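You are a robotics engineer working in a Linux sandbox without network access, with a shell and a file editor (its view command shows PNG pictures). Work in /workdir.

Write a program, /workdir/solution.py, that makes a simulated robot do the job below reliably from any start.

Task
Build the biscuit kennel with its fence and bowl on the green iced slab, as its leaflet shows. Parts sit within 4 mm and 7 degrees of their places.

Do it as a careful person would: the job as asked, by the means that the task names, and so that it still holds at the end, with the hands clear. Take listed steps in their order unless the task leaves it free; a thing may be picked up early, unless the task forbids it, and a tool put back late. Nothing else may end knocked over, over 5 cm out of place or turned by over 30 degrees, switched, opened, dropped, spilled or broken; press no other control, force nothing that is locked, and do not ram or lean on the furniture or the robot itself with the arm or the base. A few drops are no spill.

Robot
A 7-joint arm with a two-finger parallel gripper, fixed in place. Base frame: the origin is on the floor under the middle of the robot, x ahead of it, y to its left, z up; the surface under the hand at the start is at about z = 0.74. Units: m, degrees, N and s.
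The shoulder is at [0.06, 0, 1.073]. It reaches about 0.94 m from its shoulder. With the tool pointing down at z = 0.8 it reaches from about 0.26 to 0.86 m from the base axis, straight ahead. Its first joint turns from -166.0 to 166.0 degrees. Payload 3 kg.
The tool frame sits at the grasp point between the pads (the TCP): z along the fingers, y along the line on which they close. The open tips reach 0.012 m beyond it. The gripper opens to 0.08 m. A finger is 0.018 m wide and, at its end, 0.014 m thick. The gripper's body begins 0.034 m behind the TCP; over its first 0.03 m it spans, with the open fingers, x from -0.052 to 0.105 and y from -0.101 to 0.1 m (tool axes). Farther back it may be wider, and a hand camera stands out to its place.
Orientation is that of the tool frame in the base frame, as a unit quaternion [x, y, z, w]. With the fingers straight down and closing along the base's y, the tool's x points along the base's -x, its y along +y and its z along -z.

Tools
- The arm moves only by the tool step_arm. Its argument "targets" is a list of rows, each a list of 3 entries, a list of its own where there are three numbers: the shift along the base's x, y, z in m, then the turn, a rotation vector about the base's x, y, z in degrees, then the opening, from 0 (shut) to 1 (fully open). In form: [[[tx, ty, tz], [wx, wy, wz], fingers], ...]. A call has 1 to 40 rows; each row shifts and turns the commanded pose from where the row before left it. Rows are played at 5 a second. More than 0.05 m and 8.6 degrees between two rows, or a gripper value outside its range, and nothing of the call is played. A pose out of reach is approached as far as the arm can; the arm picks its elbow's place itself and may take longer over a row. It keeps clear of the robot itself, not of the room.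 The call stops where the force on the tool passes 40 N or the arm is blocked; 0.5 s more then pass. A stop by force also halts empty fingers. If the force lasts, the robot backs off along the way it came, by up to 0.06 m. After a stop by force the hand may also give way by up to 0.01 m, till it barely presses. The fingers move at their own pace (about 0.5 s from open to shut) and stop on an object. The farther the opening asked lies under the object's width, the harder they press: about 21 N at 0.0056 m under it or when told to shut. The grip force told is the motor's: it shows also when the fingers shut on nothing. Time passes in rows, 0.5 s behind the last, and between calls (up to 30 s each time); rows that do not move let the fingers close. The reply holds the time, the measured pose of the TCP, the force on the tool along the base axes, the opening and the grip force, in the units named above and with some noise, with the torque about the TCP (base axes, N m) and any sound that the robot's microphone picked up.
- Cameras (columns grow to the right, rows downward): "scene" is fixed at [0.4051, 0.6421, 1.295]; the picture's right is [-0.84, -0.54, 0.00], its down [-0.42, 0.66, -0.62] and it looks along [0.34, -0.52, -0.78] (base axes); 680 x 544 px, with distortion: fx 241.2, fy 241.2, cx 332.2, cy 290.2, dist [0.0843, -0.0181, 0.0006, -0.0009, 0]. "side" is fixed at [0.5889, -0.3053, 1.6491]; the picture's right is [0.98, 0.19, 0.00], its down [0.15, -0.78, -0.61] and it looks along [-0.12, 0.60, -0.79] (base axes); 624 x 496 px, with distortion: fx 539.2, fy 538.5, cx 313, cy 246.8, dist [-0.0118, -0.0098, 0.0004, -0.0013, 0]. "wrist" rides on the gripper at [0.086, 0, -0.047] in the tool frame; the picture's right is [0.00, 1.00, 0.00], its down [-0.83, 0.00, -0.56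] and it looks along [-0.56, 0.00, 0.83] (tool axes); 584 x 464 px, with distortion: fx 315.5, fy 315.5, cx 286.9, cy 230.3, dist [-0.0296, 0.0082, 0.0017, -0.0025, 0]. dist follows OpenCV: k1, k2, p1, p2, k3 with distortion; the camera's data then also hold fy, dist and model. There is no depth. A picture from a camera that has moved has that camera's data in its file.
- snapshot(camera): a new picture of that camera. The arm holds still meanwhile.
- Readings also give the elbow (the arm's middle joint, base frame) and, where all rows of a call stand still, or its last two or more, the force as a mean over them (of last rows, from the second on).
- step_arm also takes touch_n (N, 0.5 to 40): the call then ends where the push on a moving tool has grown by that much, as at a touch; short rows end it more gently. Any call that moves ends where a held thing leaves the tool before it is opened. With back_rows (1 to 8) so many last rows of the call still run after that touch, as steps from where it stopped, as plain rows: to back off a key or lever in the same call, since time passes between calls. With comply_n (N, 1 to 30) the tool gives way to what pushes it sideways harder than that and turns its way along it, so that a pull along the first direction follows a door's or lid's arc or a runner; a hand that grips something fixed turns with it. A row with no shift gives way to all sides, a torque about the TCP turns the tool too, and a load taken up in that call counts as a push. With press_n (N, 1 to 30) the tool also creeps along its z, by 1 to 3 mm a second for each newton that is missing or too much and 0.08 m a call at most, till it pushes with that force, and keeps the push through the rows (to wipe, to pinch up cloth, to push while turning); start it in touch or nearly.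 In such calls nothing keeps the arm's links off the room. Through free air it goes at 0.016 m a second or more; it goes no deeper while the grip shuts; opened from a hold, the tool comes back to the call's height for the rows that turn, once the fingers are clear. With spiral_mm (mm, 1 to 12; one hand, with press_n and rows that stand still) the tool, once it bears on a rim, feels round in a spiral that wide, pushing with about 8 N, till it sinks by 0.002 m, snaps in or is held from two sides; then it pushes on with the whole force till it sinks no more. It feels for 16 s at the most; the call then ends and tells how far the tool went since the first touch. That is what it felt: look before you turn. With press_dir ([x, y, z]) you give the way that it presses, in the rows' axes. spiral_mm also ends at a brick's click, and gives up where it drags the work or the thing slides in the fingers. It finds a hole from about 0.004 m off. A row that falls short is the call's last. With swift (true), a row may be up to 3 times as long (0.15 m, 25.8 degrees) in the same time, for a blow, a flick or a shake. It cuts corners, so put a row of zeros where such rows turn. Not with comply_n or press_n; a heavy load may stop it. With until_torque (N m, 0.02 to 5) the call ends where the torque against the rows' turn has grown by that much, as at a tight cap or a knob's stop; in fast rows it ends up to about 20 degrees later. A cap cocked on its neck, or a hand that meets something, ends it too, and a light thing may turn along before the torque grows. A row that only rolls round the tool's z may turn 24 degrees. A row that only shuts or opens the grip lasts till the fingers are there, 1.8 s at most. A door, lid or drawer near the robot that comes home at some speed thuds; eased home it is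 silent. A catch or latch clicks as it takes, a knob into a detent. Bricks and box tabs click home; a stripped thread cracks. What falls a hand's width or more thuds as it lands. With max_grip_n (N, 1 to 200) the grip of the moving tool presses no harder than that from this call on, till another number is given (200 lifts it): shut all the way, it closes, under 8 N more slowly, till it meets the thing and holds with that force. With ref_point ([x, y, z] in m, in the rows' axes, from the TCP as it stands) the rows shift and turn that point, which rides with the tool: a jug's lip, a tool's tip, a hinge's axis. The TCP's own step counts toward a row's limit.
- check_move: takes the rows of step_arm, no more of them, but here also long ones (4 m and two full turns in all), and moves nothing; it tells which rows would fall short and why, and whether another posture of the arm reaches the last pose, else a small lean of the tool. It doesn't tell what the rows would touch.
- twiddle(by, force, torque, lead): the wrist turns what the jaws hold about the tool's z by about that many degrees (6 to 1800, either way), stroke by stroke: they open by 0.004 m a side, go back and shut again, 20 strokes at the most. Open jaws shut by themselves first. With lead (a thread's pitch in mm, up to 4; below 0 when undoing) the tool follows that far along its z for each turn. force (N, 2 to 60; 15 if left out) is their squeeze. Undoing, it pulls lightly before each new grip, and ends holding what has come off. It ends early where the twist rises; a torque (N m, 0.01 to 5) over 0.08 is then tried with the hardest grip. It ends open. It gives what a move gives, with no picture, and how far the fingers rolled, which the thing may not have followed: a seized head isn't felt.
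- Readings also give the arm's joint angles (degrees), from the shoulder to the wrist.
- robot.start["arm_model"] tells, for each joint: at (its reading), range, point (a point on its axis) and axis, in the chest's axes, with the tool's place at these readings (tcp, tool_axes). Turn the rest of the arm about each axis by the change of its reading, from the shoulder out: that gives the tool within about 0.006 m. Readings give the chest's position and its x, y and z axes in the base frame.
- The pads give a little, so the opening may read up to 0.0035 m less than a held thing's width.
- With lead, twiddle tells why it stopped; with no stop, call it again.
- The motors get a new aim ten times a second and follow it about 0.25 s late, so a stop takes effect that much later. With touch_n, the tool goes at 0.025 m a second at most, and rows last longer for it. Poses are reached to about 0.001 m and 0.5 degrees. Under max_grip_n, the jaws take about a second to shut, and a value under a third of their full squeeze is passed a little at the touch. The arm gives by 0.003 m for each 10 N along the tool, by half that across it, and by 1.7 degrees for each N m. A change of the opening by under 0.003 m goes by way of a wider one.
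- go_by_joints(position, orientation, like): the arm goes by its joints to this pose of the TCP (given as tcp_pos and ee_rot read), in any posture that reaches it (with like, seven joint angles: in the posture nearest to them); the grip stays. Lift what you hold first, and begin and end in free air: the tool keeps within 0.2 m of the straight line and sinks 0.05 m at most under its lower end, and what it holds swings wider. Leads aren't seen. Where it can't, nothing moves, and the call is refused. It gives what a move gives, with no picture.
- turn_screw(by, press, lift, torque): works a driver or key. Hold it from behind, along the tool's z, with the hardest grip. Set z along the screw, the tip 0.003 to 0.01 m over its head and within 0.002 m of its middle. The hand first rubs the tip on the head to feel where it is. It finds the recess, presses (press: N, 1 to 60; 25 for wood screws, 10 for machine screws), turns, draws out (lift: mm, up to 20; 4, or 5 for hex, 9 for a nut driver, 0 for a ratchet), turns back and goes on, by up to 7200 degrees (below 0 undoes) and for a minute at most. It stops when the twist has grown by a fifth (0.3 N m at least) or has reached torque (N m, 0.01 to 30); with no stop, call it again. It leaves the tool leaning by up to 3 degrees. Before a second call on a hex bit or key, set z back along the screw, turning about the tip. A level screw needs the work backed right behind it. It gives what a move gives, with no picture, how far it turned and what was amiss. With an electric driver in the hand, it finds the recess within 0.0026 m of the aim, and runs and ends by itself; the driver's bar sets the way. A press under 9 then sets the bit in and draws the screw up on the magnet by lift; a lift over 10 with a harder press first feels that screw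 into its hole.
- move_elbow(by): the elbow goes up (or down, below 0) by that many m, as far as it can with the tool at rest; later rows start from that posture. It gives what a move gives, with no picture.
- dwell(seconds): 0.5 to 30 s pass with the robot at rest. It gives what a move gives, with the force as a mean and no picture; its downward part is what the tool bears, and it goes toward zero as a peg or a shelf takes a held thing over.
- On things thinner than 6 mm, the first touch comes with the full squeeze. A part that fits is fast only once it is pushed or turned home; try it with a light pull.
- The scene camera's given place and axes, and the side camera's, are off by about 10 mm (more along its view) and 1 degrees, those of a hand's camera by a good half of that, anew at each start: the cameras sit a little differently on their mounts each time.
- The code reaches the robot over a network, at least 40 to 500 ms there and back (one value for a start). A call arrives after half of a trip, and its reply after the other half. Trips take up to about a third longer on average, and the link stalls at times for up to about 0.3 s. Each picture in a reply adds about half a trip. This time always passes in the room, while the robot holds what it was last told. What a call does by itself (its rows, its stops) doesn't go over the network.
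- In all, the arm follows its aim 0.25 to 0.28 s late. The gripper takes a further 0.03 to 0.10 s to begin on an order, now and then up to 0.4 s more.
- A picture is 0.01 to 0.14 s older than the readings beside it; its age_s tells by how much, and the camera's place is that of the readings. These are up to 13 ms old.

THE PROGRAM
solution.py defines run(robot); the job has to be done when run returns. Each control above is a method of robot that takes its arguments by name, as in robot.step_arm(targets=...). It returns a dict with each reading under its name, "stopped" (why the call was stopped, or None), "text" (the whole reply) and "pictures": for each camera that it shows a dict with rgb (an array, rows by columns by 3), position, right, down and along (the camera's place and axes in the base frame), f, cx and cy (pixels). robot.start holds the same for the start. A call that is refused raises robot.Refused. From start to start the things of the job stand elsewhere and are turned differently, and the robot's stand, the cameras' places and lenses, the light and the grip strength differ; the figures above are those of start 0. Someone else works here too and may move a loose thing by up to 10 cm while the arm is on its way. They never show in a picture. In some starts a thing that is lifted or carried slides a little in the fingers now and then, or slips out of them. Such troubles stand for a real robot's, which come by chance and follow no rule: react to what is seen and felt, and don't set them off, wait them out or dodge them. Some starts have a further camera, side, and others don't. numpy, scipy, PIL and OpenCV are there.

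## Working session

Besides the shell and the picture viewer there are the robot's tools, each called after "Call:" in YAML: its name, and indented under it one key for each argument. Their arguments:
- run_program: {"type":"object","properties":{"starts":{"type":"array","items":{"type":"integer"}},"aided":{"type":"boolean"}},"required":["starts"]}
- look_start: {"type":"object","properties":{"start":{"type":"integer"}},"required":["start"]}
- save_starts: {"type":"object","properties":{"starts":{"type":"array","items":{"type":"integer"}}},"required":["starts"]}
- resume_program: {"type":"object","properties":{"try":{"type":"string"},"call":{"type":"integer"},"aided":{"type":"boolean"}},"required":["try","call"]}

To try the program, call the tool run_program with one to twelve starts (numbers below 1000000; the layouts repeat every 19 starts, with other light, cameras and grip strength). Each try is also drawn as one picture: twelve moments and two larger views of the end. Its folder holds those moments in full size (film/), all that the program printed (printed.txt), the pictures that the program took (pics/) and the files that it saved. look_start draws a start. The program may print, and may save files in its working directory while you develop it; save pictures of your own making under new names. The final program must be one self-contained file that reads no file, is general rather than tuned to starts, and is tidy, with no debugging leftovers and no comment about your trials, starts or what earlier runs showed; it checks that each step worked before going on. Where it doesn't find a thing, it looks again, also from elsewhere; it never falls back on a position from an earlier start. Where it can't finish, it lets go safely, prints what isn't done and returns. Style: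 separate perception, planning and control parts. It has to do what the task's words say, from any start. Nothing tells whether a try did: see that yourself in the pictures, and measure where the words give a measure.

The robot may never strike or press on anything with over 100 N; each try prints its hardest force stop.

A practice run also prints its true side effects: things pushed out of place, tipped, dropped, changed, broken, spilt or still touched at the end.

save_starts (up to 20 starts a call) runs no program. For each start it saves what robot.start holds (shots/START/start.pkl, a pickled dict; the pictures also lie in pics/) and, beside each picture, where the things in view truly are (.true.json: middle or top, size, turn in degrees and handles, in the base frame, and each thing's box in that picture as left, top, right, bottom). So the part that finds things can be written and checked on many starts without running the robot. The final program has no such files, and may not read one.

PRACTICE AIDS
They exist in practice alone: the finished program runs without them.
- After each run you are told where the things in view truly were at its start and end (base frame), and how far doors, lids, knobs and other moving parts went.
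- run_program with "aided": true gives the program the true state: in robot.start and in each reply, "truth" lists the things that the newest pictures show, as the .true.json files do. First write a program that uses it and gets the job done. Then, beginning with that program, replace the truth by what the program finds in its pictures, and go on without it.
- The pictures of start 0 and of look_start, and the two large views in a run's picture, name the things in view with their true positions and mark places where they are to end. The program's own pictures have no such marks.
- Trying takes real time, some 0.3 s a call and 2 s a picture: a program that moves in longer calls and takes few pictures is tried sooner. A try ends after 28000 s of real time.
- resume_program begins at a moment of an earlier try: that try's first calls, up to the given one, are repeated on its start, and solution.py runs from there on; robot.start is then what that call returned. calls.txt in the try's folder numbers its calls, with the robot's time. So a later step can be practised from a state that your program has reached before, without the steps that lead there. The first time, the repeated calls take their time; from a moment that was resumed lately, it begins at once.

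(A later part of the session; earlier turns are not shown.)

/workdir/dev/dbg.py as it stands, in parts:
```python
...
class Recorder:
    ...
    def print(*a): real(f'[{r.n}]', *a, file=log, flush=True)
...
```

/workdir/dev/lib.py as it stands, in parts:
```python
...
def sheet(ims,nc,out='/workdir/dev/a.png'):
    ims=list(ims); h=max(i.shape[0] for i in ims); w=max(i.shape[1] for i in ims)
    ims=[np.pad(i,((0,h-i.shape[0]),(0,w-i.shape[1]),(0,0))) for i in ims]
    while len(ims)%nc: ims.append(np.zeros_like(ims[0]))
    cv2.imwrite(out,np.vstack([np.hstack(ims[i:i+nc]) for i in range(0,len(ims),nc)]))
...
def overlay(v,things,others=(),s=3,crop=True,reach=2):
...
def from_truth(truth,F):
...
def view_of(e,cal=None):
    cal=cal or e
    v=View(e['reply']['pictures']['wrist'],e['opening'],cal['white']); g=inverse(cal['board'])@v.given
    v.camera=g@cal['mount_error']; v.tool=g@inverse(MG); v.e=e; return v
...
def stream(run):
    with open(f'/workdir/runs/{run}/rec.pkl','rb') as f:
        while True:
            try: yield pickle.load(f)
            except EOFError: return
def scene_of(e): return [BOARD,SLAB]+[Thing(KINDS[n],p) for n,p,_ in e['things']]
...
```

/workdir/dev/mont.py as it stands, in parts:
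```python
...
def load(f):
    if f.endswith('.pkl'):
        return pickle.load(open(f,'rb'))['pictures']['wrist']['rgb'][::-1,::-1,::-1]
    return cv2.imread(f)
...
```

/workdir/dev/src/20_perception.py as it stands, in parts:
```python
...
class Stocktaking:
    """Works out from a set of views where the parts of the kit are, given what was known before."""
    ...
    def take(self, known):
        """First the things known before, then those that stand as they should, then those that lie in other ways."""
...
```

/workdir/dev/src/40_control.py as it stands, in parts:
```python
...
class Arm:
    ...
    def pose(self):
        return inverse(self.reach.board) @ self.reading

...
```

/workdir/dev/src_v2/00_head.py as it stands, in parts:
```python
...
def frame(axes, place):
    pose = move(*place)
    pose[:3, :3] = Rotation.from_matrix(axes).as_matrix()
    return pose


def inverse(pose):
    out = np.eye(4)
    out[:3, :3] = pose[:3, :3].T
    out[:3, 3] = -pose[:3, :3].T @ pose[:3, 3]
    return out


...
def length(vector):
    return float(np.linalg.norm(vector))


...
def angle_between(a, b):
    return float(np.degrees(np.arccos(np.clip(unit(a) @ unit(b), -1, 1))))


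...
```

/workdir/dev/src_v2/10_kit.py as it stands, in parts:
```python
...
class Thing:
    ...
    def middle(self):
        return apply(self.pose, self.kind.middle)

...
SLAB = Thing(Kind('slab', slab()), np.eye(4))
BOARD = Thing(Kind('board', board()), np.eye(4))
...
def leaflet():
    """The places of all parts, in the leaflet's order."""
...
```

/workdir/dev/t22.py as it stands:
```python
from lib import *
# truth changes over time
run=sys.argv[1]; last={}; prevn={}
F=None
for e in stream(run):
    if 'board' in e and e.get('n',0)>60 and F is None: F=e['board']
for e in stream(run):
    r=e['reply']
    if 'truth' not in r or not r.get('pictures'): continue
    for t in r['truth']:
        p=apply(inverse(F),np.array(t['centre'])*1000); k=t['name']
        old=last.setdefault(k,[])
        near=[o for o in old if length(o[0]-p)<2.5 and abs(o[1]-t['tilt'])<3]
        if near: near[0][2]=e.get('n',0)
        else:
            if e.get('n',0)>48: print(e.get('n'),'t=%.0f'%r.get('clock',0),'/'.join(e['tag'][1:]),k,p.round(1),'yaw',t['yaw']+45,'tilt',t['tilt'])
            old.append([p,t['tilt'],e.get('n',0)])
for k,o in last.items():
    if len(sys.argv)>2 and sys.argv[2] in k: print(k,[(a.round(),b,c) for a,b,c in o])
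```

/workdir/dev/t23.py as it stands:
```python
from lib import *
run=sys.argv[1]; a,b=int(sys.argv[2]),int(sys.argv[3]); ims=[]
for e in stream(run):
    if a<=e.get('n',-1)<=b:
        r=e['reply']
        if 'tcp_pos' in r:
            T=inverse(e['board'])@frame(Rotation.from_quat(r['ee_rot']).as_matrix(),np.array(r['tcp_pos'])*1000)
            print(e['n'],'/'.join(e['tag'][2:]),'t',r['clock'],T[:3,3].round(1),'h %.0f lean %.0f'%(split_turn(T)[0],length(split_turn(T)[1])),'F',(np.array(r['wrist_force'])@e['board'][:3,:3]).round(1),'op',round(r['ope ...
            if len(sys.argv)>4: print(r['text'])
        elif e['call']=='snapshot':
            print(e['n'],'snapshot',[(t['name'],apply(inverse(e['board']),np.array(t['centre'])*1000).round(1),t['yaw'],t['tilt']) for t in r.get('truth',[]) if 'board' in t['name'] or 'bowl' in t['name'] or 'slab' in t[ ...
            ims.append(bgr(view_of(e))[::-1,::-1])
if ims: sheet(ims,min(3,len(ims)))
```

View /workdir/runs/015_start85/film.png

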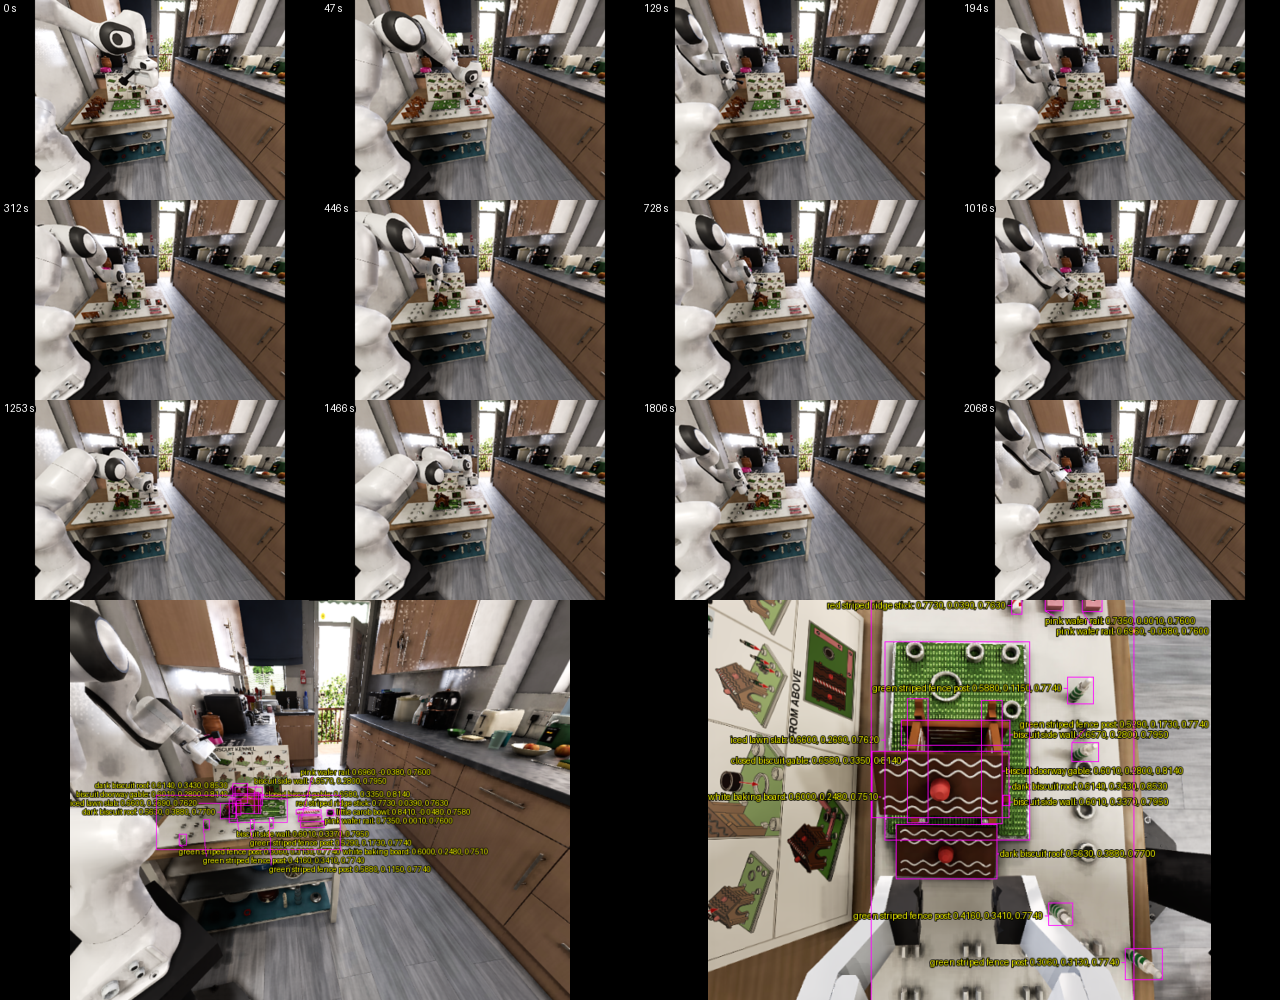

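```bash
cd /workdir/dev; python t22.py 015_start85 | cut -c1-150 | grep "slab\|roof" | head -70; grep -n "touch (" ../runs/015_start85/log.txt | tail -32 | cut -c1-140
```

```text
187 t=0 recover/search/look_around/look_at/look dark biscuit roof [-85.6  63.1 107.8] yaw 0.0 tilt 35
261 t=0 work_on/move_part/carry/regard_held/look dark biscuit roof [-84.2  60.3 135.8] yaw 182.0 tilt 32
263 t=0 work_on/move_part/carry/regard_held/look dark biscuit roof [-85.6  58.9 139.8] yaw 182.0 tilt 33
270 t=0 work_on/move_part/insert/regard_held/look dark biscuit roof [-84.9  61.  132.8] yaw 181.0 tilt 18
292 t=0 work_on/move_part/insert/regard_held/look dark biscuit roof [-88.4  58.9 133.8] yaw 181.0 tilt 17
333 t=0 work_on/move_part/insert/regard_held/look dark biscuit roof [-82.1  61.  135.8] yaw 180.0 tilt 17
354 t=0 work_on/move_part/insert/regard_held/look dark biscuit roof [-92.7  58.9 132.8] yaw 180.0 tilt 17
357 t=0 recover/free_hand/carry/regard_held/look dark biscuit roof [219.1  58.   42.8] yaw 90.0 tilt 18
359 t=0 recover/free_hand/carry/regard_held/look dark biscuit roof [195.8  82.7  46.8] yaw 1.0 tilt 2
371 t=0 recover/search/look_around/look_at/look dark biscuit roof [195.1  82.   11.8] yaw 1.0 tilt 0
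412 t=0 work_on/move_part/insert/regard_held/look dark biscuit roof [-84.2  65.9 105.8] yaw 0.0 tilt 35
412 t=0 work_on/move_part/insert/regard_held/look dark biscuit roof [-86.3  62.4 133.8] yaw -1.0 tilt 34
438 t=0 work_on/move_part/insert/regard_held/look dark biscuit roof [-88.4  61.7 135.8] yaw -1.0 tilt 33
472 t=0 work_on/move_part/insert/regard_held/look dark biscuit roof [-78.5  67.4 105.8] yaw 0.0 tilt 35
472 t=0 work_on/move_part/insert/regard_held/look dark biscuit roof [-95.5  57.5 128.8] yaw 0.0 tilt 35
472 t=0 work_on/move_part/insert/regard_held/look iced lawn slab [ 7.  55.3 13.8] yaw 0.0 tilt 0
495 t=0 work_on/move_part/insert/regard_held/look dark biscuit roof [-74.3  68.8 105.8] yaw 0.0 tilt 35
495 t=0 work_on/move_part/insert/regard_held/look dark biscuit roof [-83.5  58.2 132.8] yaw -1.0 tilt 34
495 t=0 work_on/move_part/insert/regard_held/look iced lawn slab [ 9.8 55.3 13.8] yaw 0.0 tilt 0
517 t=0 work_on/move_part/insert/regard_held/look dark biscuit roof [-81.4  65.9 132.8] yaw -1.0 tilt 35
520 t=0 recover/free_hand/carry/regard_held/look dark biscuit roof [230.5  59.4  43.8] yaw -91.0 tilt 2
530 t=0 recover/search/look_around/look_at/look dark biscuit roof [230.5  58.   11.8] yaw -91.0 tilt 0
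559 t=0 work_on/move_part/carry/regard_held/look dark biscuit roof [-72.9  61.7 134.8] yaw 0.0 tilt 31
566 t=0 work_on/move_part/insert/regard_held/look dark biscuit roof [-73.6  63.8 128.8] yaw 0.0 tilt 5
592 t=0 work_on/move_part/insert/regard_held/look dark biscuit roof [-76.4  62.4 131.8] yaw -1.0 tilt 14
612 t=0 work_on/move_part/insert/regard_held/look dark biscuit roof [-72.2  61.  131.8] yaw 0.0 tilt 14
632 t=0 work_on/move_part/insert/regard_held/look dark biscuit roof [-70.8  63.8 132.8] yaw 0.0 tilt 14
657 t=0 recover/free_hand/carry/regard_held/look dark biscuit roof [231.9  55.2  42.8] yaw -90.0 tilt 22
665 t=0 recover/search/look_around/look_at/look dark biscuit roof [231.9  55.1  11.8] yaw -91.0 tilt 0
694 t=0 work_on/move_part/carry/regard_held/look dark biscuit roof [-74.3  61.7 139.8] yaw -1.0 tilt 32
701 t=0 work_on/move_part/insert/regard_held/look dark biscuit roof [-73.6  70.9 103.8] yaw 0.0 tilt 35
723 t=0 work_on/move_part/insert/regard_held/look dark biscuit roof [-77.8  61.  129.8] yaw 1.0 tilt 24
740 t=0 work_on/move_part/insert/regard_held/look dark biscuit roof [-73.6  61.  131.8] yaw -1.0 tilt 25
758 t=0 work_on/move_part/insert/regard_held/look dark biscuit roof [-68.6  63.1 132.8] yaw -1.0 tilt 20
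781 t=0 work_on/move_part/insert/regard_held/look dark biscuit roof [-80.   60.3 129.8] yaw -1.0 tilt 19
784 t=0 recover/free_hand/carry/regard_held/look dark biscuit roof [-164.8   61.7   45.8] yaw -3.0 tilt 16
793 t=0 recover/search/look_around/look_at/look dark biscuit roof [-164.8   63.2   11.8] yaw 0.0 tilt 0
793 t=0 recover/search/look_around/look_at/look iced lawn slab [12.7 55.3 12.8] yaw 0.0 tilt 0
823 t=0 work_on/move_part/carry/regard_held/look dark biscuit roof [-70.8  62.4 138.8] yaw 179.0 tilt 31
830 t=0 work_on/move_part/insert/regard_held/look dark biscuit roof [-69.4  61.  132.8] yaw 181.0 tilt 24
856 t=0 work_on/move_part/insert/regard_held/look dark biscuit roof [-71.5  61.7 135.8] yaw 179.0 tilt 34
889 t=0 work_on/move_part/insert/regard_held/look dark biscuit roof [-70.1  73.  103.8] yaw 0.0 tilt 35
889 t=0 work_on/move_part/insert/regard_held/look dark biscuit roof [-80.7  61.  131.8] yaw 179.0 tilt 35
916 t=0 work_on/move_part/insert/regard_held/look dark biscuit roof [-65.1  73.7 103.8] yaw -1.0 tilt 35
916 t=0 work_on/move_part/insert/regard_held/look dark biscuit roof [-65.8  63.1 132.8] yaw 179.0 tilt 34
916 t=0 work_on/move_part/insert/regard_held/look iced lawn slab [19.  56.  12.8] yaw -1.0 tilt 0
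949 t=0 work_on/move_part/examine/look dark biscuit roof [-56.6  76.5 103.8] yaw -1.0 tilt 35
949 t=0 work_on/move_part/examine/look dark biscuit roof [-124.5   72.3   20.8] yaw 179.0 tilt 16
949 t=0 work_on/move_part/examine/look iced lawn slab [28.2 56.7 12.8] yaw -1.0 tilt 0
205:[777]      touch (5, 0) 14.7 [-0.6  0.2 14.7  0.2 -0.1  0.1] [-0.9 -0.5 -0.8]
206:[779]      touch (5, 0) 13.5 [-1.5 -0.4 13.5  1.  -0.4  0.3] [-0.4  0.1  2.9]
216:[828]      touch (0, 0) 19.3 [-0.4  0.  19.3  0.3  0.1  0.3] [-2.8  1.   3.5]
218:[835]      touch (0, 0) 21.1 [ 0.1  0.7 21.1 -0.2 -0.1 -0.1] [ 0.1 -0.6  0.6]
219:[840]      touch (-2.5, 0) 22.4 [-0.7 -0.9 22.4 -0.1  0.1 -0. ] [-0.8  1.2  0.4]
220:[842]      touch (-2.5, 0) 20.2 [-2.2 -1.4 20.2  0.1  0.2  0.1] [-2.5  0.4  2.3]
221:[844]      touch (-2.5, 0) 18.7 [-5.3 -2.1 18.7 -0.1  0.1  0.1] [-2.  -0.9  1. ]
222:[846]      touch (-2.5, 0) 16.4 [-7.6 -2.6 16.4 -0.1  0.3  0. ] [-3.1  0.5  0.7]
223:[854]      touch (2.5, 0) 19.3 [ 0.4  0.4 19.3  0.2  0.2 -0.2] [-1.3 -0.  -0.1]
225:[861]      touch (0, 2.5) 19.9 [-1.2 -0.  19.9 -0.   0.  -0.2] [-0.4 -1.   0.2]
226:[863]      touch (0, 2.5) 17.4 [-3.5 -0.2 17.4  0.5  0.  -0.1] [-2.1 -0.2  0.9]
227:[865]      touch (0, 2.5) 16.1 [-5.2 -1.3 16.1  0.3 -0.4  0. ] [-2.   0.7  0.9]
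228:[867]      touch (0, 2.5) 14.5 [-7.8 -1.3 14.5  0.4 -0.4 -0.1] [-1.   1.3  0.5]
229:[873]      touch (0, -2.5) 18.2 [-0.7  0.2 18.2  0.2 -0.1  0.2] [-0.8 -1.   2.6]
230:[879]      touch (0, 0) 18.6 [-1.7 -0.4 18.6  0.  -0.   0.1] [-0.9  1.   0.5]
231:[881]      touch (0, 0) 16.7 [-3.3 -0.3 16.7  0.1 -0.   0.2] [-2.5  0.1  0.5]
232:[883]      touch (0, 0) 15.3 [-4.8 -1.  15.3  0.3 -0.2  0.1] [-2.  -0.2  2.9]
233:[885]      touch (0, 0) 13.2 [-7.5 -1.3 13.2  0.5 -0.2  0.3] [-1.1  0.5  3.5]
235:[894]      touch (-3, 2.5) 19.6 [-0.4  0.2 19.6  0.3  0.1  0.2] [-1.8 -0.1  2.5]
236:[900]      touch (3, -2.5) 16.8 [-0.3  0.4 16.8 -0.1 -0.3 -0.1] [-0.2  0.2  1. ]
237:[902]      touch (3, -2.5) 14.7 [-1.9 -0.1 14.7  0.1 -0.2 -0.2] [-3.4  0.7  3. ]
238:[904]      touch (3, -2.5) 12.8 [-4.4 -0.2 12.8  0.1 -0.3 -0.2] [-1.9 -0.9  1.2]
239:[906]      touch (3, -2.5) 10.9 [-6.7 -0.2 10.9  0.3 -0.4 -0.1] [-2.5 -0.6  2.4]
240:[914]      touch (-3, -2.5) 16.9 [-0.2  0.7 16.9  0.   0.  -0. ] [-2.8 -0.7  3.5]
242:[921]      touch (3, 2.5) 14.5 [ 0.  -0.1 14.5 -0.1 -0.2 -0.2] [-0.2  0.4  0.2]
243:[923]      touch (3, 2.5) 11.8 [-2.4 -0.1 11.8  0.1 -0.3 -0.1] [-1.8  0.5  2.8]
244:[925]      touch (3, 2.5) 10.5 [-4.5 -0.3 10.5  0.1 -0.3 -0. ] [-2.  -0.5  0.8]
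245:[927]      touch (3, 2.5) 7.1 [-8.3 -0.9  7.1  0.5 -0.8  0.2] [-1.8 -0.   2.9]
246:[935]      touch (-5, 0) 12.4 [-0.2 -0.4 12.4  0.2 -0.  -0.1] [-2.8 -0.9  3.6]
247:[941]      touch (5, 0) 6.4 [-1.3  0.9  6.4  0.2 -0.  -0.1] [-0.1  0.4  0.2]
248:[943]      touch (5, 0) 3.0 [-3.9  1.3  3.   0.5 -0.9  0.4] [-2.1 -0.3  1.9]
249:[945]      touch (5, 0) -0.2 [-8.3  1.3 -0.2  0.6 -1.3  0.4] [-1.2  0.1  2. ]
```

```bash
cd /workdir/dev; python t23.py 015_start85 183 193 | cut -c1-200
```

```text
183 move_part/carry/travel/play/send t 436.2 [-89.4  59.7 164.6] h 105 lean 35 F [ 0.1 -0.2 -0.8] op 0.1 17.0 36 INJECTED drop at row 30/36
184 free_hand/set_fingers/play/send t 437.8 [-89.4  59.7 164.7] h 105 lean 35 F [0.7 0.6 0.1] op 10.0 0.1 2 None
185 free_hand/back_off/creep/play/send t 440.1 [-105.6   60.4  187.5] h 105 lean 35 F [-0.3  0.3  0.4] op 10.0 0.0 7 None
186 search/look_around/look_at/travel/play/send t 446.0 [-57.4  61.9 170. ] h -180 lean 10 F [ 0.6  1.  -1. ] op 10.0 0.0 25 None
187 snapshot [('little carob bowl', array([379.6, -39. ,   8.8]), -148.0, 0), ('iced lawn slab', array([-0.8, 54.6, 13.8]), -45.0, 0), ('white baking board', array([-0.1,  0.1,  1.8]), -45.0, 0)]
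188 search/look_around/look_at/travel/play/send t 450.7 [-73.8  33.  169.1] h 120 lean 10 F [0.6 0.4 0.6] op 10.0 0.1 16 None
189 snapshot [('little carob bowl', array([379.6, -39. ,   8.8]), -148.0, 0), ('iced lawn slab', array([-0.8, 54.6, 13.8]), -45.0, 0), ('white baking board', array([-0.1,  0.1,  1.8]), -45.0, 0)]
190 search/look_around/look_at/travel/play/send t 455.2 [-105.3   33.1  168.9] h 60 lean 10 F [-0.6 -0.1 -0.8] op 10.0 0.0 16 None
191 snapshot [('little carob bowl', array([379.6, -39. ,   8.8]), -148.0, 0), ('iced lawn slab', array([-0.8, 54.6, 13.8]), -45.0, 0), ('white baking board', array([-0.1,  0.1,  1.8]), -45.0, 0)]
192 search/look_around/look_at/travel/play/send t 460.0 [-121.    60.8  169.7] h -0 lean 10 F [ 0.1  0.4 -0.1] op 10.0 0.1 16 None
193 snapshot [('little carob bowl', array([379.6, -39. ,   8.8]), -148.0, 0), ('iced lawn slab', array([-0.8, 54.6, 13.8]), -45.0, 0), ('white baking board', array([-0.1,  0.1,  1.8]), -45.0, 0)]
```

View /workdir/dev/a.png

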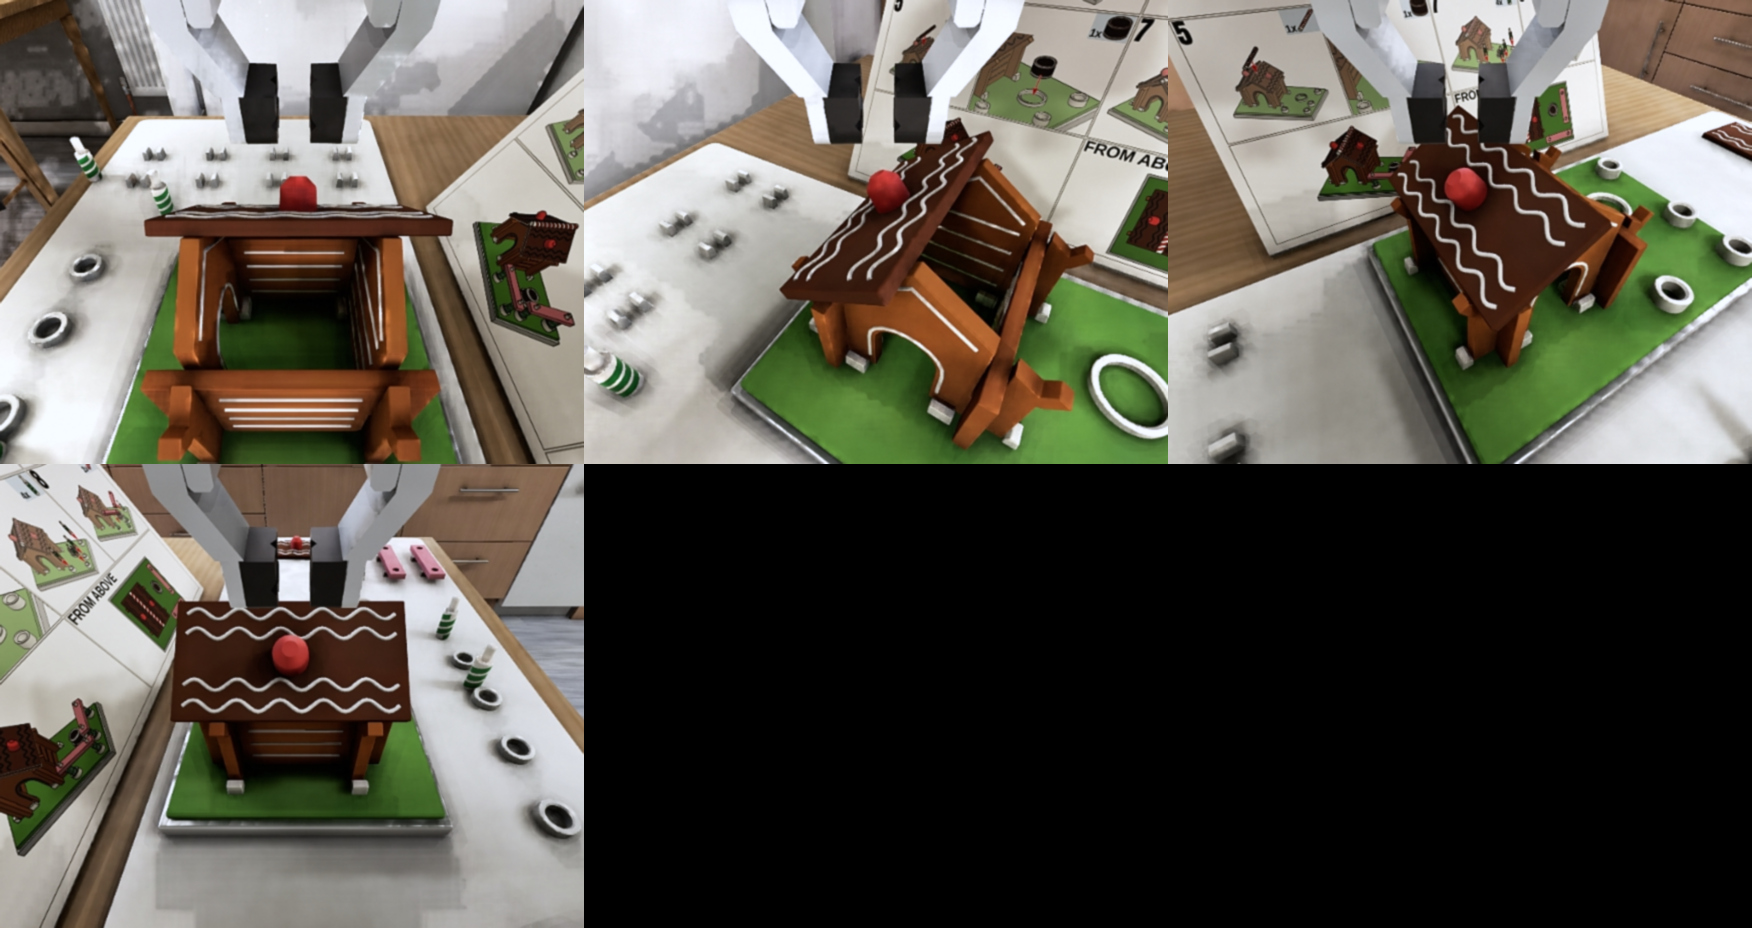

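```bash
cd /workdir/dev; python t23.py 015_start85 690 702 | cut -c1-260; python - <<'EOF'
import sys; sys.argv=['x']
from lib import *
for e in stream('015_start85'):
    if e.get('n') in (696,697,698): print(e['args'], '\n', e['reply']['text'])
EOF
```

```text
690 move_part/lift/rise/creep/play/send t 1552.1 [219.5  56.8  41.4] h 90 lean 8 F [ 0.3  0.4 -0.6] op 16.3 25.3 7 None
691 move_part/carry/travel/play/send t 1561.7 [-91.9  61.3 146.7] h -180 lean 27 F [-1.2 -0.1  3.1] op 15.7 25.1 39 None
692 snapshot [('little carob bowl', array([368.7, -36.3,   8.8]), -148.0, 0), ('iced lawn slab', array([-0.5, 54.7, 12.8]), -45.0, 0), ('white baking board', array([-11.3,  -0.5,   1.8]), -45.0, 0)]
693 move_part/carry/travel/play/send t 1564.9 [-94.4  60.1 152.8] h -180 lean 27 F [-0.1 -0.1 -0.6] op 15.6 25.2 5 None
694 snapshot [('little carob bowl', array([368.7, -36.3,   8.8]), -148.0, 0), ('iced lawn slab', array([-0.5, 54.7, 12.8]), -45.0, 0), ('white baking board', array([-11.3,  -0.5,   1.8]), -45.0, 0)]
695 move_part/insert/settle/creep/play/send t 1567.7 [-94.9  60.2 143.6] h -178 lean 28 F [-0.8 -1.   3.2] op 15.8 24.9 4 None
696 move_part/insert/settle/creep/play/send t 1568.7 [-96.   59.9 142.5] h -178 lean 28 F [-2.5 -0.4  5.9] op 15.8 25.7 1 None
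697 move_part/insert/settle/creep/play/send t 1569.8 [-96.   60.  142.4] h -178 lean 28 F [-2.  -0.6  5.2] op 15.8 24.6 1 None
698 move_part/insert/settle/creep/play/send t 1570.8 [-96.   59.6 142. ] h -178 lean 28 F [-2.3  0.5  6.4] op 15.8 25.6 1 None
699 move_part/insert/rise/creep/play/send t 1572.1 [-96.3  60.1 142.4] h -178 lean 28 F [-2.1 -0.2  2.3] op 15.8 25.3 16 stopped in row 2: the force on the tool changed by as much as was asked; the commanded pose now lies on the row's line, as far along as the
700 move_part/insert/rise/creep/play/send t 1573.1 [-93.7  59.7 145.3] h -178 lean 28 F [0.7 1.1 0.2] op 15.8 25.3 1 None
701 snapshot [('little carob bowl', array([368.7, -36.3,   8.8]), -148.0, 0), ('iced lawn slab', array([-0.5, 54.7, 12.8]), -45.0, 0), ('white baking board', array([-11.3,  -0.5,   1.8]), -45.0, 0)]
702 move_part/insert/settle/creep/play/send t 1575.1 [-93.1  59.6 146.2] h -178 lean 29 F [-0.1 -0.3 -1.4] op 15.8 24.8 1 None
{'targets': [[[0.0001, -0.0001, -0.0015], [-0.1, 0.1, -0.0], 0.0]]} 
 clock: 1568.7
tcp_pos: [0.5837, 0.3518, 0.8917]
ee_rot: [0.902, -0.356, 0.223, 0.098]
wrist_force: [-2.0, 1.5, 5.9]
wrist_torque: [0.05, -0.03, 0.04]
opening: 0.0158
grip_force: 25.7
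joint angles: [26.9, 28.4, 13.8, 108.7, -46.8, 51.2, -65.2]
elbow: [0.2477, 0.115, 1.3138]
joints allow a turn about the tool's z of: [240.0, -150.0]
chest position: [-0.0003, -0.0, 1.0729]
chest axes: [[1.0, 0.0, 0.0002], [0.0, 1.0, 0.0], [-0.0002, 0.0, 1.0]]
{'targets': [[[0.0005, -0.0004, -0.001], [-0.0, -0.0, -0.2], 0.0]]} 
 clock: 1569.8
tcp_pos: [0.5838, 0.3518, 0.8916]
ee_rot: [0.902, -0.357, 0.223, 0.099]
wrist_force: [-1.8, 1.0, 5.2]
wrist_torque: [0.07, -0.05, 0.01]
opening: 0.0158
grip_force: 24.6
joint angles: [26.9, 28.4, 13.8, 108.7, -46.8, 51.2, -65.2]
elbow: [0.2477, 0.115, 1.3138]
joints allow a turn about the tool's z of: [240.0, -150.0]
chest position: [-0.0003, -0.0, 1.0729]
chest axes: [[1.0, 0.0, 0.0002], [0.0, 1.0, 0.0], [-0.0002, 0.0, 1.0]]
{'targets': [[[0.0005, -0.0004, -0.0009], [-0.0, -0.1, -0.1], 0.0]]} 
 clock: 1570.8
tcp_pos: [0.5835, 0.3516, 0.8912]
ee_rot: [0.9, -0.36, 0.224, 0.097]
wrist_force: [-1.2, 2.0, 6.4]
wrist_torque: [0.05, -0.04, 0.02]
opening: 0.0158
grip_force: 25.6
joint angles: [27.0, 28.4, 13.7, 108.8, -46.9, 51.0, -64.6]
elbow: [0.2477, 0.115, 1.3138]
joints allow a turn about the tool's z of: [240.0, -150.0]
chest position: [-0.0003, -0.0, 1.0729]
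chest axes: [[1.0, 0.0, 0.0002], [0.0, 1.0, 0.0], [-0.0002, 0.0, 1.0]]
```

```bash
cd /workdir/dev; python - <<'EOF'
import sys; sys.argv=['x']
from lib import *
for e in stream('015_start85'):
    n=e.get('n',0); r=e['reply']
    if 546<=n<=692:
        if e['call']=='snapshot': print(n,'snap',[t['centre'] for t in r['truth'] if 'slab' in t['name']])
        elif length(r['wrist_force'])>7 or 'heard' in r['text'] or 'sound' in r['text']:
            T=inverse(e['board'])@frame(Rotation.from_quat(r['ee_rot']).as_matrix(),np.array(r['tcp_pos'])*1000)
            print(n,'/'.join(e['tag'][3:]),T[:3,3].round(1),r['wrist_force'],r['stopped'] and r['stopped'][:30])
import collections
c=collections.Counter()
for s in range(80,88):
  for e in stream(f'015_start{s}'):
    for l in e['reply'].get('text','').split('\n'):
        k=l.split(':')[0][:30]
        if c[k]==0: print(s,e.get('n'),l[:200])
        c[k]+=1
EOF
```

```text
546 snap [[0.647, 0.28, 0.763]]
549 snap [[0.647, 0.28, 0.763]]
551 snap [[0.647, 0.28, 0.763]]
559 snap [[0.647, 0.28, 0.763]]
560 insert/settle/creep/play/send [-88.3  61.3 141.9] [0.6, -1.3, 13.2] None
561 insert/settle/creep/play/send [-89.1  61.5 141. ] [2.3, -1.6, 19.5] None
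562 insert/settle/creep/play/send [-89.5  62.2 139.8] [1.3, -3.5, 23.7] None
563 insert/settle/creep/play/send [-89.9  62.2 138.4] [0.7, -3.1, 26.5] None
566 snap [[0.647, 0.28, 0.762]]
592 snap [[0.647, 0.28, 0.762]]
612 snap [[0.647, 0.28, 0.762]]
629 insert/press/send [-91.8  63.7 139.3] [-1.5, 0.7, 7.0] None
632 snap [[0.647, 0.28, 0.762]]
653 snap [[0.647, 0.28, 0.762]]
657 snap [[0.647, 0.28, 0.762]]
665 snap [[0.647, 0.28, 0.762]]
667 snap [[0.647, 0.28, 0.762]]
669 snap [[0.647, 0.28, 0.762]]
671 snap [[0.647, 0.28, 0.762]]
675 snap [[0.647, 0.28, 0.762]]
677 snap [[0.647, 0.28, 0.762]]
679 snap [[0.647, 0.28, 0.762]]
681 snap [[0.647, 0.28, 0.762]]
684 snap [[0.647, 0.28, 0.762]]
686 snap [[0.647, 0.28, 0.762]]
692 snap [[0.647, 0.28, 0.762]]
80 None clock: 0.0
80 None tcp_pos: [0.1887, 0.4291, 0.9923]
80 None ee_rot: [-0.001, 1.0, 0.0, 0.0]
80 None wrist_force: [-0.4, 0.4, -0.3]
80 None wrist_torque: [-0.04, -0.02, 0.03]
80 None opening: 0.0798
80 None grip_force: 0.0
80 None joint angles: [72.5, -10.8, 0.8, 143.5, 0.2, 47.4, 73.1]
80 None elbow: [0.0656, 0.0229, 1.3988]
80 None chest position: [-0.0001, -0.0, 1.0731]
80 None chest axes: [[1.0, 0.0004, 0.0], [-0.0004, 1.0, 0.0], [0.0, 0.0, 1.0]]
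80 1 joints allow a turn about the tool's z of: [150.0, -200.0]
80 2 taken
80 12 out of reach, approached as far as the arm can: row 1
80 54 mean force: [0.1, -0.12, 0.22]
80 67 stopped in row 12: the force on the tool changed by as much as was asked; the commanded pose now lies on the row's line, as far along as the tool got
80 113 stopped in row 18: the force on the tool changed by as much as was asked; the commanded pose now lies on the row's line, as far along as the tool got
80 159 stopped in row 15: the force on the tool changed by as much as was asked; the commanded pose now lies on the row's line, as far along as the tool got
80 300 stopped in row 11: the force on the tool changed by as much as was asked; the commanded pose now lies on the row's line, as far along as the tool got
80 421 stopped in row 17: the force on the tool changed by as much as was asked; the commanded pose now lies on the row's line, as far along as the tool got
81 84 stopped in row 13: the force on the tool changed by as much as was asked; the commanded pose now lies on the row's line, as far along as the tool got
81 123 stopped in row 16: the held thing left the tool; the commanded pose is now the measured one
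82 82 stopped in row 8: the force on the tool changed by as much as was asked; the commanded pose now lies on the row's line, as far along as the tool got
82 257 stopped in row 3: the force on the tool changed by as much as was asked; the commanded pose now lies on the row's line, as far along as the tool got
82 291 stopped in row 5: the force on the tool changed by as much as was asked; the commanded pose now lies on the row's line, as far along as the tool got
82 305 stopped in row 2: the force on the tool changed by as much as was asked; the commanded pose now lies on the row's line, as far along as the tool got
82 350 stopped in row 6: the force on the tool changed by as much as was asked; the commanded pose now lies on the row's line, as far along as the tool got
82 385 stopped in row 14: the force on the tool changed by as much as was asked; the commanded pose now lies on the row's line, as far along as the tool got
82 534 stopped in row 4: the force on the tool changed by as much as was asked; the commanded pose now lies on the row's line, as far along as the tool got
82 775 stopped in row 7: the force on the tool changed by as much as was asked; the commanded pose now lies on the row's line, as far along as the tool got
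82 945 stopped in row 9: the force on the tool changed by as much as was asked; the commanded pose now lies on the row's line, as far along as the tool got
85 132 stopped in row 31: the force on the tool changed by as much as was asked; the commanded pose now lies on the row's line, as far along as the tool got
```

```bash
cd /workdir/dev; cat > t44.py <<'EOF'
from lib import *
import lib
# cut out every recovery review of a run: the views, what was known before, and the truth
def cases(run):
    out=[]; cur=[]; 
    for e in stream(run):
        if e['call']=='snapshot' and 'search' in e.get('tag',[]):
            cur.append(e)
        elif cur and 'search' not in e.get('tag',[]):
            out.append(cur); cur=[]
    if cur: out.append(cur)
    return out
if __name__=='__main__':
  for run in sys.argv[1:]:
    for c in cases(run):
        if 'recover' not in c[0]['tag']: continue
        c=c[:8] if len(c)==8 else c[:4]
        for e in c: e['reply']['pictures']={'wrist':e['reply']['pictures']['wrist']}
        pickle.dump(c,open(f'/workdir/dev/cases/{run}_{c[0]["n"]:04d}.pkl','wb'))
EOF
mkdir -p cases; python t44.py $(cd ../runs; ls -d 015_*) 013_start63; ls cases; du -sh cases; df -h /workdir | tail -1
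cat > t45.py <<'EOF'
from lib import *
import lib
lib.DEBUG=int(os.environ.get('D',0))
seats=leaflet()
for f in sys.argv[1:]:
    c=pickle.load(open(f,'rb')); vs=[view_of(e,c[0]) for e in c]; known=scene_of(c[0])[2:]; t0=time.time()
    tr={}
    for e in c:
        for t in from_truth(e['reply']['truth'],c[0]['board']): tr[t.kind.name,tuple(t.middle.round(0))]=t
    found=Stocktaking(vs,seats).take(list(known))
    changed=[t for t in tr.values() if not any(k.kind is t.kind and length(k.middle-t.middle)<4 for k in known)]
    out=''
    for t in changed:
        m=[x for x in found if x.kind is t.kind and length(x.middle-t.middle)<12]
        out+=f' {t.kind.name}{t.middle.round().astype(int)}t{t.tilt}: '+(f'd{length(m[0].middle-t.middle):.1f} t{angle_between(m[0].pose[:3,2],(0,0,1)):.0f} q{m[0].quality:.2f}' if m else 'MISS')
    for x in found:
        if x not in known and not any(x.kind is t.kind and length(x.middle-t.middle)<12 for t in tr.values()): out+=f' FALSE {x.kind.name}{x.middle.round().astype(int)} q{x.quality:.2f}'
    print(os.path.basename(f)[:-4],len(found),f'{time.time()-t0:.0f}s',out,flush=True)
    if lib.DEBUG: sheet([cv2.resize(overlay(v,[x for x in found if x not in known],[BOARD,SLAB]+found,2,crop=False),None,fx=.5,fy=.5,interpolation=cv2.INTER_AREA) for v in vs[:4]],2)
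EOF
F=(cases/*.pkl); python t45.py ${F[@]:0:18} > /tmp/o1 & python t45.py ${F[@]:18} > /tmp/o2; wait; cat /tmp/o1 /tmp/o2
```

```text
013_start63_0215.pkl
013_start63_0436.pkl
015_start80_0227.pkl
015_start80_0350.pkl
015_start81_0129.pkl
015_start81_0248.pkl
015_start81_0294.pkl
015_start81_0337.pkl
015_start81_0432.pkl
015_start81_0473.pkl
015_start82_0127.pkl
015_start82_0173.pkl
015_start82_0391.pkl
015_start82_0420.pkl
015_start82_0521.pkl
015_start82_0538.pkl
015_start82_0735.pkl
015_start82_0881.pkl
015_start82_1023.pkl
015_start83_0110.pkl
015_start83_0208.pkl
015_start83_0345.pkl
015_start83_0443.pkl
015_start83_0521.pkl
015_start83_0572.pkl
015_start83_0595.pkl
015_start84_0092.pkl
015_start84_0286.pkl
015_start84_0445.pkl
015_start85_0064.pkl
015_start85_0187.pkl
015_start85_0371.pkl
015_start85_0530.pkl
015_start85_0665.pkl
015_start85_0793.pkl
015_start86_0109.pkl
015_start86_0277.pkl
015_start87_0085.pkl
015_start87_0110.pkl
151M	cases
/dev/vda        252G  6.9G   75G   9% /
013_start63_0215 14 4s  bowl[209  -4   9]t0: d0.6 t0 q1.05
013_start63_0436 14 13s  post[113  36  43]t0: d0.7 t0 q1.45 post[ 83 186  -2]t90: d1.3 t90 q1.19
015_start80_0227 14 4s  bowl[ 167 -124    9]t0: d1.2 t0 q1.36
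015_start80_0350 14 9s  post[-277   89   25]t0: d0.4 t0 q0.90
015_start81_0129 13 16s  side wall[-249  -89   31]t0: d0.4 t0 q0.94
015_start81_0248 14 4s  roof[310  86  12]t0: d0.6 t0 q1.31
015_start81_0294 14 19s  ridge stick[182  -1  15]t99: d1.1 t81 q0.94
015_start81_0337 14 3s  bowl[ -81 -154    9]t0: d1.4 t0 q1.20
015_start81_0432 14 9s  post[ 179 -127   25]t0: d0.8 t0 q0.84
015_start81_0473 14 11s  post[88 29 25]t90: d0.8 t90 q1.27
015_start82_0127 14 9s  side wall[-249  -90   30]t0: d0.7 t0 q0.88
015_start82_0173 13 15s  roof[-86  60 107]t35: MISS
015_start82_0391 13 53s  closed gable[-36 100  66]t0: MISS doorway gable[-37  20  66]t0: d0.5 t0 q0.53 side wall[ 3 59 47]t0: MISS side wall[-77  60  47]t0: MISS roof[-73  61 105]t35: MISS FALSE side wall[-90  61  49] q0.50 FALSE closed gable[-50 100  68] q0.50 FALSE side wall[-169 -218   22] q0.38
015_start82_0420 13 44s  closed gable[-36 100  66]t0: MISS side wall[ 3 59 47]t0: MISS side wall[-77  60  47]t0: MISS roof[-73  61 105]t35: d1.3 t35 q0.68 FALSE closed gable[-337 -221   41] q0.52
015_start82_0521 14 36s  closed gable[-37 112  65]t15: d11.7 t0 q1.00 doorway gable[-186   19   48]t16: d6.5 t0 q0.50 side wall[-142  -20   42]t13: d1.3 t13 q0.82 side wall[-143   61   42]t13: MISS roof[-172  121   20]t8: d1.0 t8 q0.58
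015_start82_0538 13 35s  closed gable[-37 112  65]t15: d0.9 t15 q0.79 doorway gable[-186   19   48]t16: MISS side wall[-143   61   42]t13: MISS FALSE doorway gable[-222  -22   49] q0.56
015_start82_0735 14 17s 
015_start82_0881 14 17s 
015_start82_1023 14 26s 
015_start83_0110 13 22s  side wall[-221  -17   31]t0: d0.5 t0 q1.00
015_start83_0208 14 23s  side wall[-163   -8   31]t0: d0.4 t0 q0.87
015_start83_0345 14 4s  roof[384  49  12]t0: d1.1 t0 q1.27
015_start83_0443 14 13s  post[ 79 -79  25]t0: d1.3 t0 q0.93
015_start83_0521 14 10s  post[-240 -139   25]t0: d1.0 t0 q0.72
015_start83_0572 14 3s  post[111 115  43]t0: d1.2 t0 q0.96
015_start83_0595 14 3s  rail[270 -79  11]t0: d0.6 t0 q1.24
015_start84_0092 13 11s  doorway gable[-50  20  68]t0: d0.5 t0 q1.02
015_start84_0286 14 8s  bowl[56 46 31]t17: d1.2 t18 q0.91
015_start84_0445 14 2s  rail[ 272 -135   11]t0: d1.1 t0 q1.30
015_start85_0064 14 3s  closed gable[-270  115   50]t0: d0.2 t0 q1.00
015_start85_0187 13 14s  roof[-86  63 108]t35: MISS
015_start85_0371 13 13s  roof[-85  65 107]t35: MISS roof[195  82  12]t0: d7.9 t0 q1.00
015_start85_0530 13 23s  roof[-84  68 106]t35: MISS
015_start85_0665 13 20s  side wall[-90  59  46]t0: d4.4 t0 q0.50 roof[-86  69 104]t35: MISS
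015_start85_0793 14 20s  roof[-85  71 104]t35: MISS roof[-177   61   12]t0: d0.7 t0 q1.10 FALSE roof[-32  56  30] q0.39
015_start86_0109 13 9s  side wall[-269  -35   31]t0: d0.6 t0 q1.10
015_start86_0277 14 14s  ridge stick[37 31 31]t97: d0.6 t83 q1.62
015_start87_0085 14 16s  doorway gable[-50  20  68]t0: d0.5 t0 q1.12
015_start87_0110 13 18s  side wall[-16  55 100]t55: d0.6 t55 q1.01
```

```bash
cd /workdir; grep -v "examine\|gripped\|held \[\|touch (" runs/015_start82/log.txt | cut -c1-190 | head -70
```

```text
[49]    review 0 ['post [ -99.6 -153.1    0.4] yaw -0.5 tilt 0.0 q 0.68']
[49] back gable: closed gable to seat cost 1.0 from [-269.9  115.4   49.5] w 8 h 180 lean 0 post [ 83.  50. -69.] h 180 lean 0 post [147.  43. -86.]
[68]    seated [0.3 0.1]
[68] front gable: doorway gable to seat cost 1.0 from [-270.1   40.4   49.3] w 8 h 180 lean 0 post [152.  40. -66.] h 180 lean 0 post [227.  34. -86.]
[90]    seated [0.4 0. ]
[90] right wall: side wall to seat cost 1.1 from [-270.1  -34.7   30.6] w 8 h 180 lean 0 post [217.  30. -63.] h 90 lean 0 post [187.  35.   0.]
[112]    seated [0.8 0.1]
[112] left wall: side wall to seat cost 1.1 from [-270.1 -109.7   30.3] w 8 h 180 lean 0 post [282.  23. -59.] h 90 lean 0 post [182.  36.   8.]
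[122] Setback: INJECTED drop at row 10/25.
[134]    review 0 []
[134] left wall: side wall to seat cost 1.1 from [-249.4  -90.3   30.7] w 8 h 170 lean 0 post [275.  24. -52.] h 90 lean 0 post [182.  36.   8.]
[157]    seated [1.  0.2]
[157] left roof: roof to seat cost 3.6 from [215.2  85.1  12.2] w 18 h 120 lean 0 post [119.  39. -49.] h 120 lean 35 post [155.  57. -13.]
[169] Setback: INJECTED drop at row 29/36.
[181]    review 1 ['side wall [-90.   60.9  18.2] yaw 90.2 tilt 0.0 q 0.50']
[237]    review 1 ['side wall [-90.   60.9  18.2] yaw 90.2 tilt 0.0 q 0.50']
[237] left roof: roof to seat cost 3.7 from [385.3   9.8  12.1] w 18 h 120 lean 0 post [110.  40. -64.] h 120 lean 35 post [155.  57. -13.]
[379] Setback: the roof does not go in.
[406]    review 1 ['doorway gable [-37.   19.9  16.5] yaw 179.7 tilt 0.0 q 0.55', 'side wall [-90.   60.9  18.2] yaw 90.2 tilt 0.0 q 0.50', 'closed gable [-50.  100.3  17.8] yaw 179.9 tilt 0
[406] front gable: doorway gable PARK doorway gable [-180.    20.    -0.2] yaw 90.0 tilt 0.0 q 1.00 cost 1.8 from [-37.   19.9  66.5] w 8 h 180 lean 0 post [228.  34. -87.] h 90 lean 0 post 
[416]      touched [ 0.5  0.4 33.2  0.1  0.2  0. ]
[416] Setback: the fingers touched something on their way to the doorway gable.
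[426]    review 2 ['side wall [-168.  -219.    -9.2] yaw 25.6 tilt 2.9 q 0.38', 'doorway gable [-37.   19.9  17. ] yaw -0.0 tilt 0.0 q 0.69', 'closed gable [-336.5 -221.2   -9.1] yaw 29.0 ti
[485]    review 3 ['side wall [ 2.6 81.4 16.4] yaw 89.9 tilt 0.0 q 0.43']
[493]    review 0 ['roof [-64.9  61.9  95.3] yaw 179.7 tilt 38.5 q 0.51', 'doorway gable [-37.   19.9  17. ] yaw -0.0 tilt 0.0 q 0.50', 'side wall [ 2.6 81.4 16.4] yaw 89.9 tilt 0.0 q 0.50',
[493] back gable: doorway gable PARK closed gable [-180.    20.    -0.2] yaw 90.0 tilt 0.0 q 1.00 cost 2.8 from [-37.   19.9  67. ] w 8 h 180 lean 8 post [229.  34. -91.] h 90 lean 8 post [2
[518] Setback: the doorway gable is not where it was.
[527]    review 0 ['side wall [ 2.6 81.4 16.4] yaw 89.9 tilt 0.0 q 0.50', 'closed gable [-36.9 100.   16.8] yaw 179.7 tilt 0.0 q 0.48', 'roof [-170.   121.3    9. ] yaw 94.2 tilt 8.1 q 0.58'
[527] back gable: closed gable PARK closed gable [340.   80.   -0.2] yaw 90.0 tilt 0.0 q 1.00 cost 2.0 from [-36.9 100.   66.8] w 8 h 180 lean 0 post [148.  42. -87.] h 90 lean 0 post [ 80. 
[534]      touched [-0.2  1.3 28.6 -0.  -0.3 -0.2]
[534] Setback: the fingers touched something on their way to the closed gable.
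[545]    review 1 ['roof [-170.   121.3    9. ] yaw 94.2 tilt 8.1 q 0.58', 'roof [240.1  58.4   0.3] yaw 89.0 tilt 0.0 q 0.72', 'doorway gable [-222.5  -22.    -0.8] yaw 17.6 tilt 0.0 q 0.56
[600]    review 0 ['roof [-170.   121.3    9. ] yaw 94.2 tilt 8.1 q 0.58', 'roof [240.1  58.4   0.3] yaw 89.0 tilt 0.0 q 0.72']
[600] back gable: closed gable to seat cost 1.2 from [-36.6 112.   65.7] w 8 h 180 lean 15 post [ 73.  68. -87.] h 180 lean 0 post [147.  43. -86.]
[723] Setback: the closed gable does not go in.
[752]    review 0 ['roof [240.1  58.4   0.3] yaw 89.0 tilt 0.0 q 0.72', 'doorway gable [-174.3   20.2    0.4] yaw -89.6 tilt 15.9 q 0.62']
[752] back gable: closed gable to seat cost 0.8 from [340.2  79.6  49.5] w 8 h 90 lean 0 post [ 82.  49. -29.] h 180 lean 0 post [147.  43. -86.]
[869] Setback: the closed gable does not go in.
[896]    review 0 ['roof [240.1  58.4   0.3] yaw 89.0 tilt 0.0 q 0.72', 'doorway gable [-174.3   20.2    0.4] yaw -89.6 tilt 15.9 q 0.63']
[896] back gable: closed gable to seat cost 0.8 from [340.2  79.   49.7] w 8 h 90 lean 0 post [ 81.  50. -29.] h 180 lean 0 post [147.  43. -86.]
[1012] Setback: the closed gable does not go in.
[1039]    review 0 ['roof [240.1  58.4   0.3] yaw 89.0 tilt 0.0 q 0.72', 'doorway gable [-176.8   20.2    0.2] yaw -89.8 tilt 15.5 q 0.58']
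[1040] Not done: back gable, front gable, right wall, left wall, left roof, right roof, ridge stick, bowl, post 1, post 2, post 3, post 4, side rail, front rail.
[1040] END ['back gable'] clock 2222.9 calls 1040 cpu 750
```

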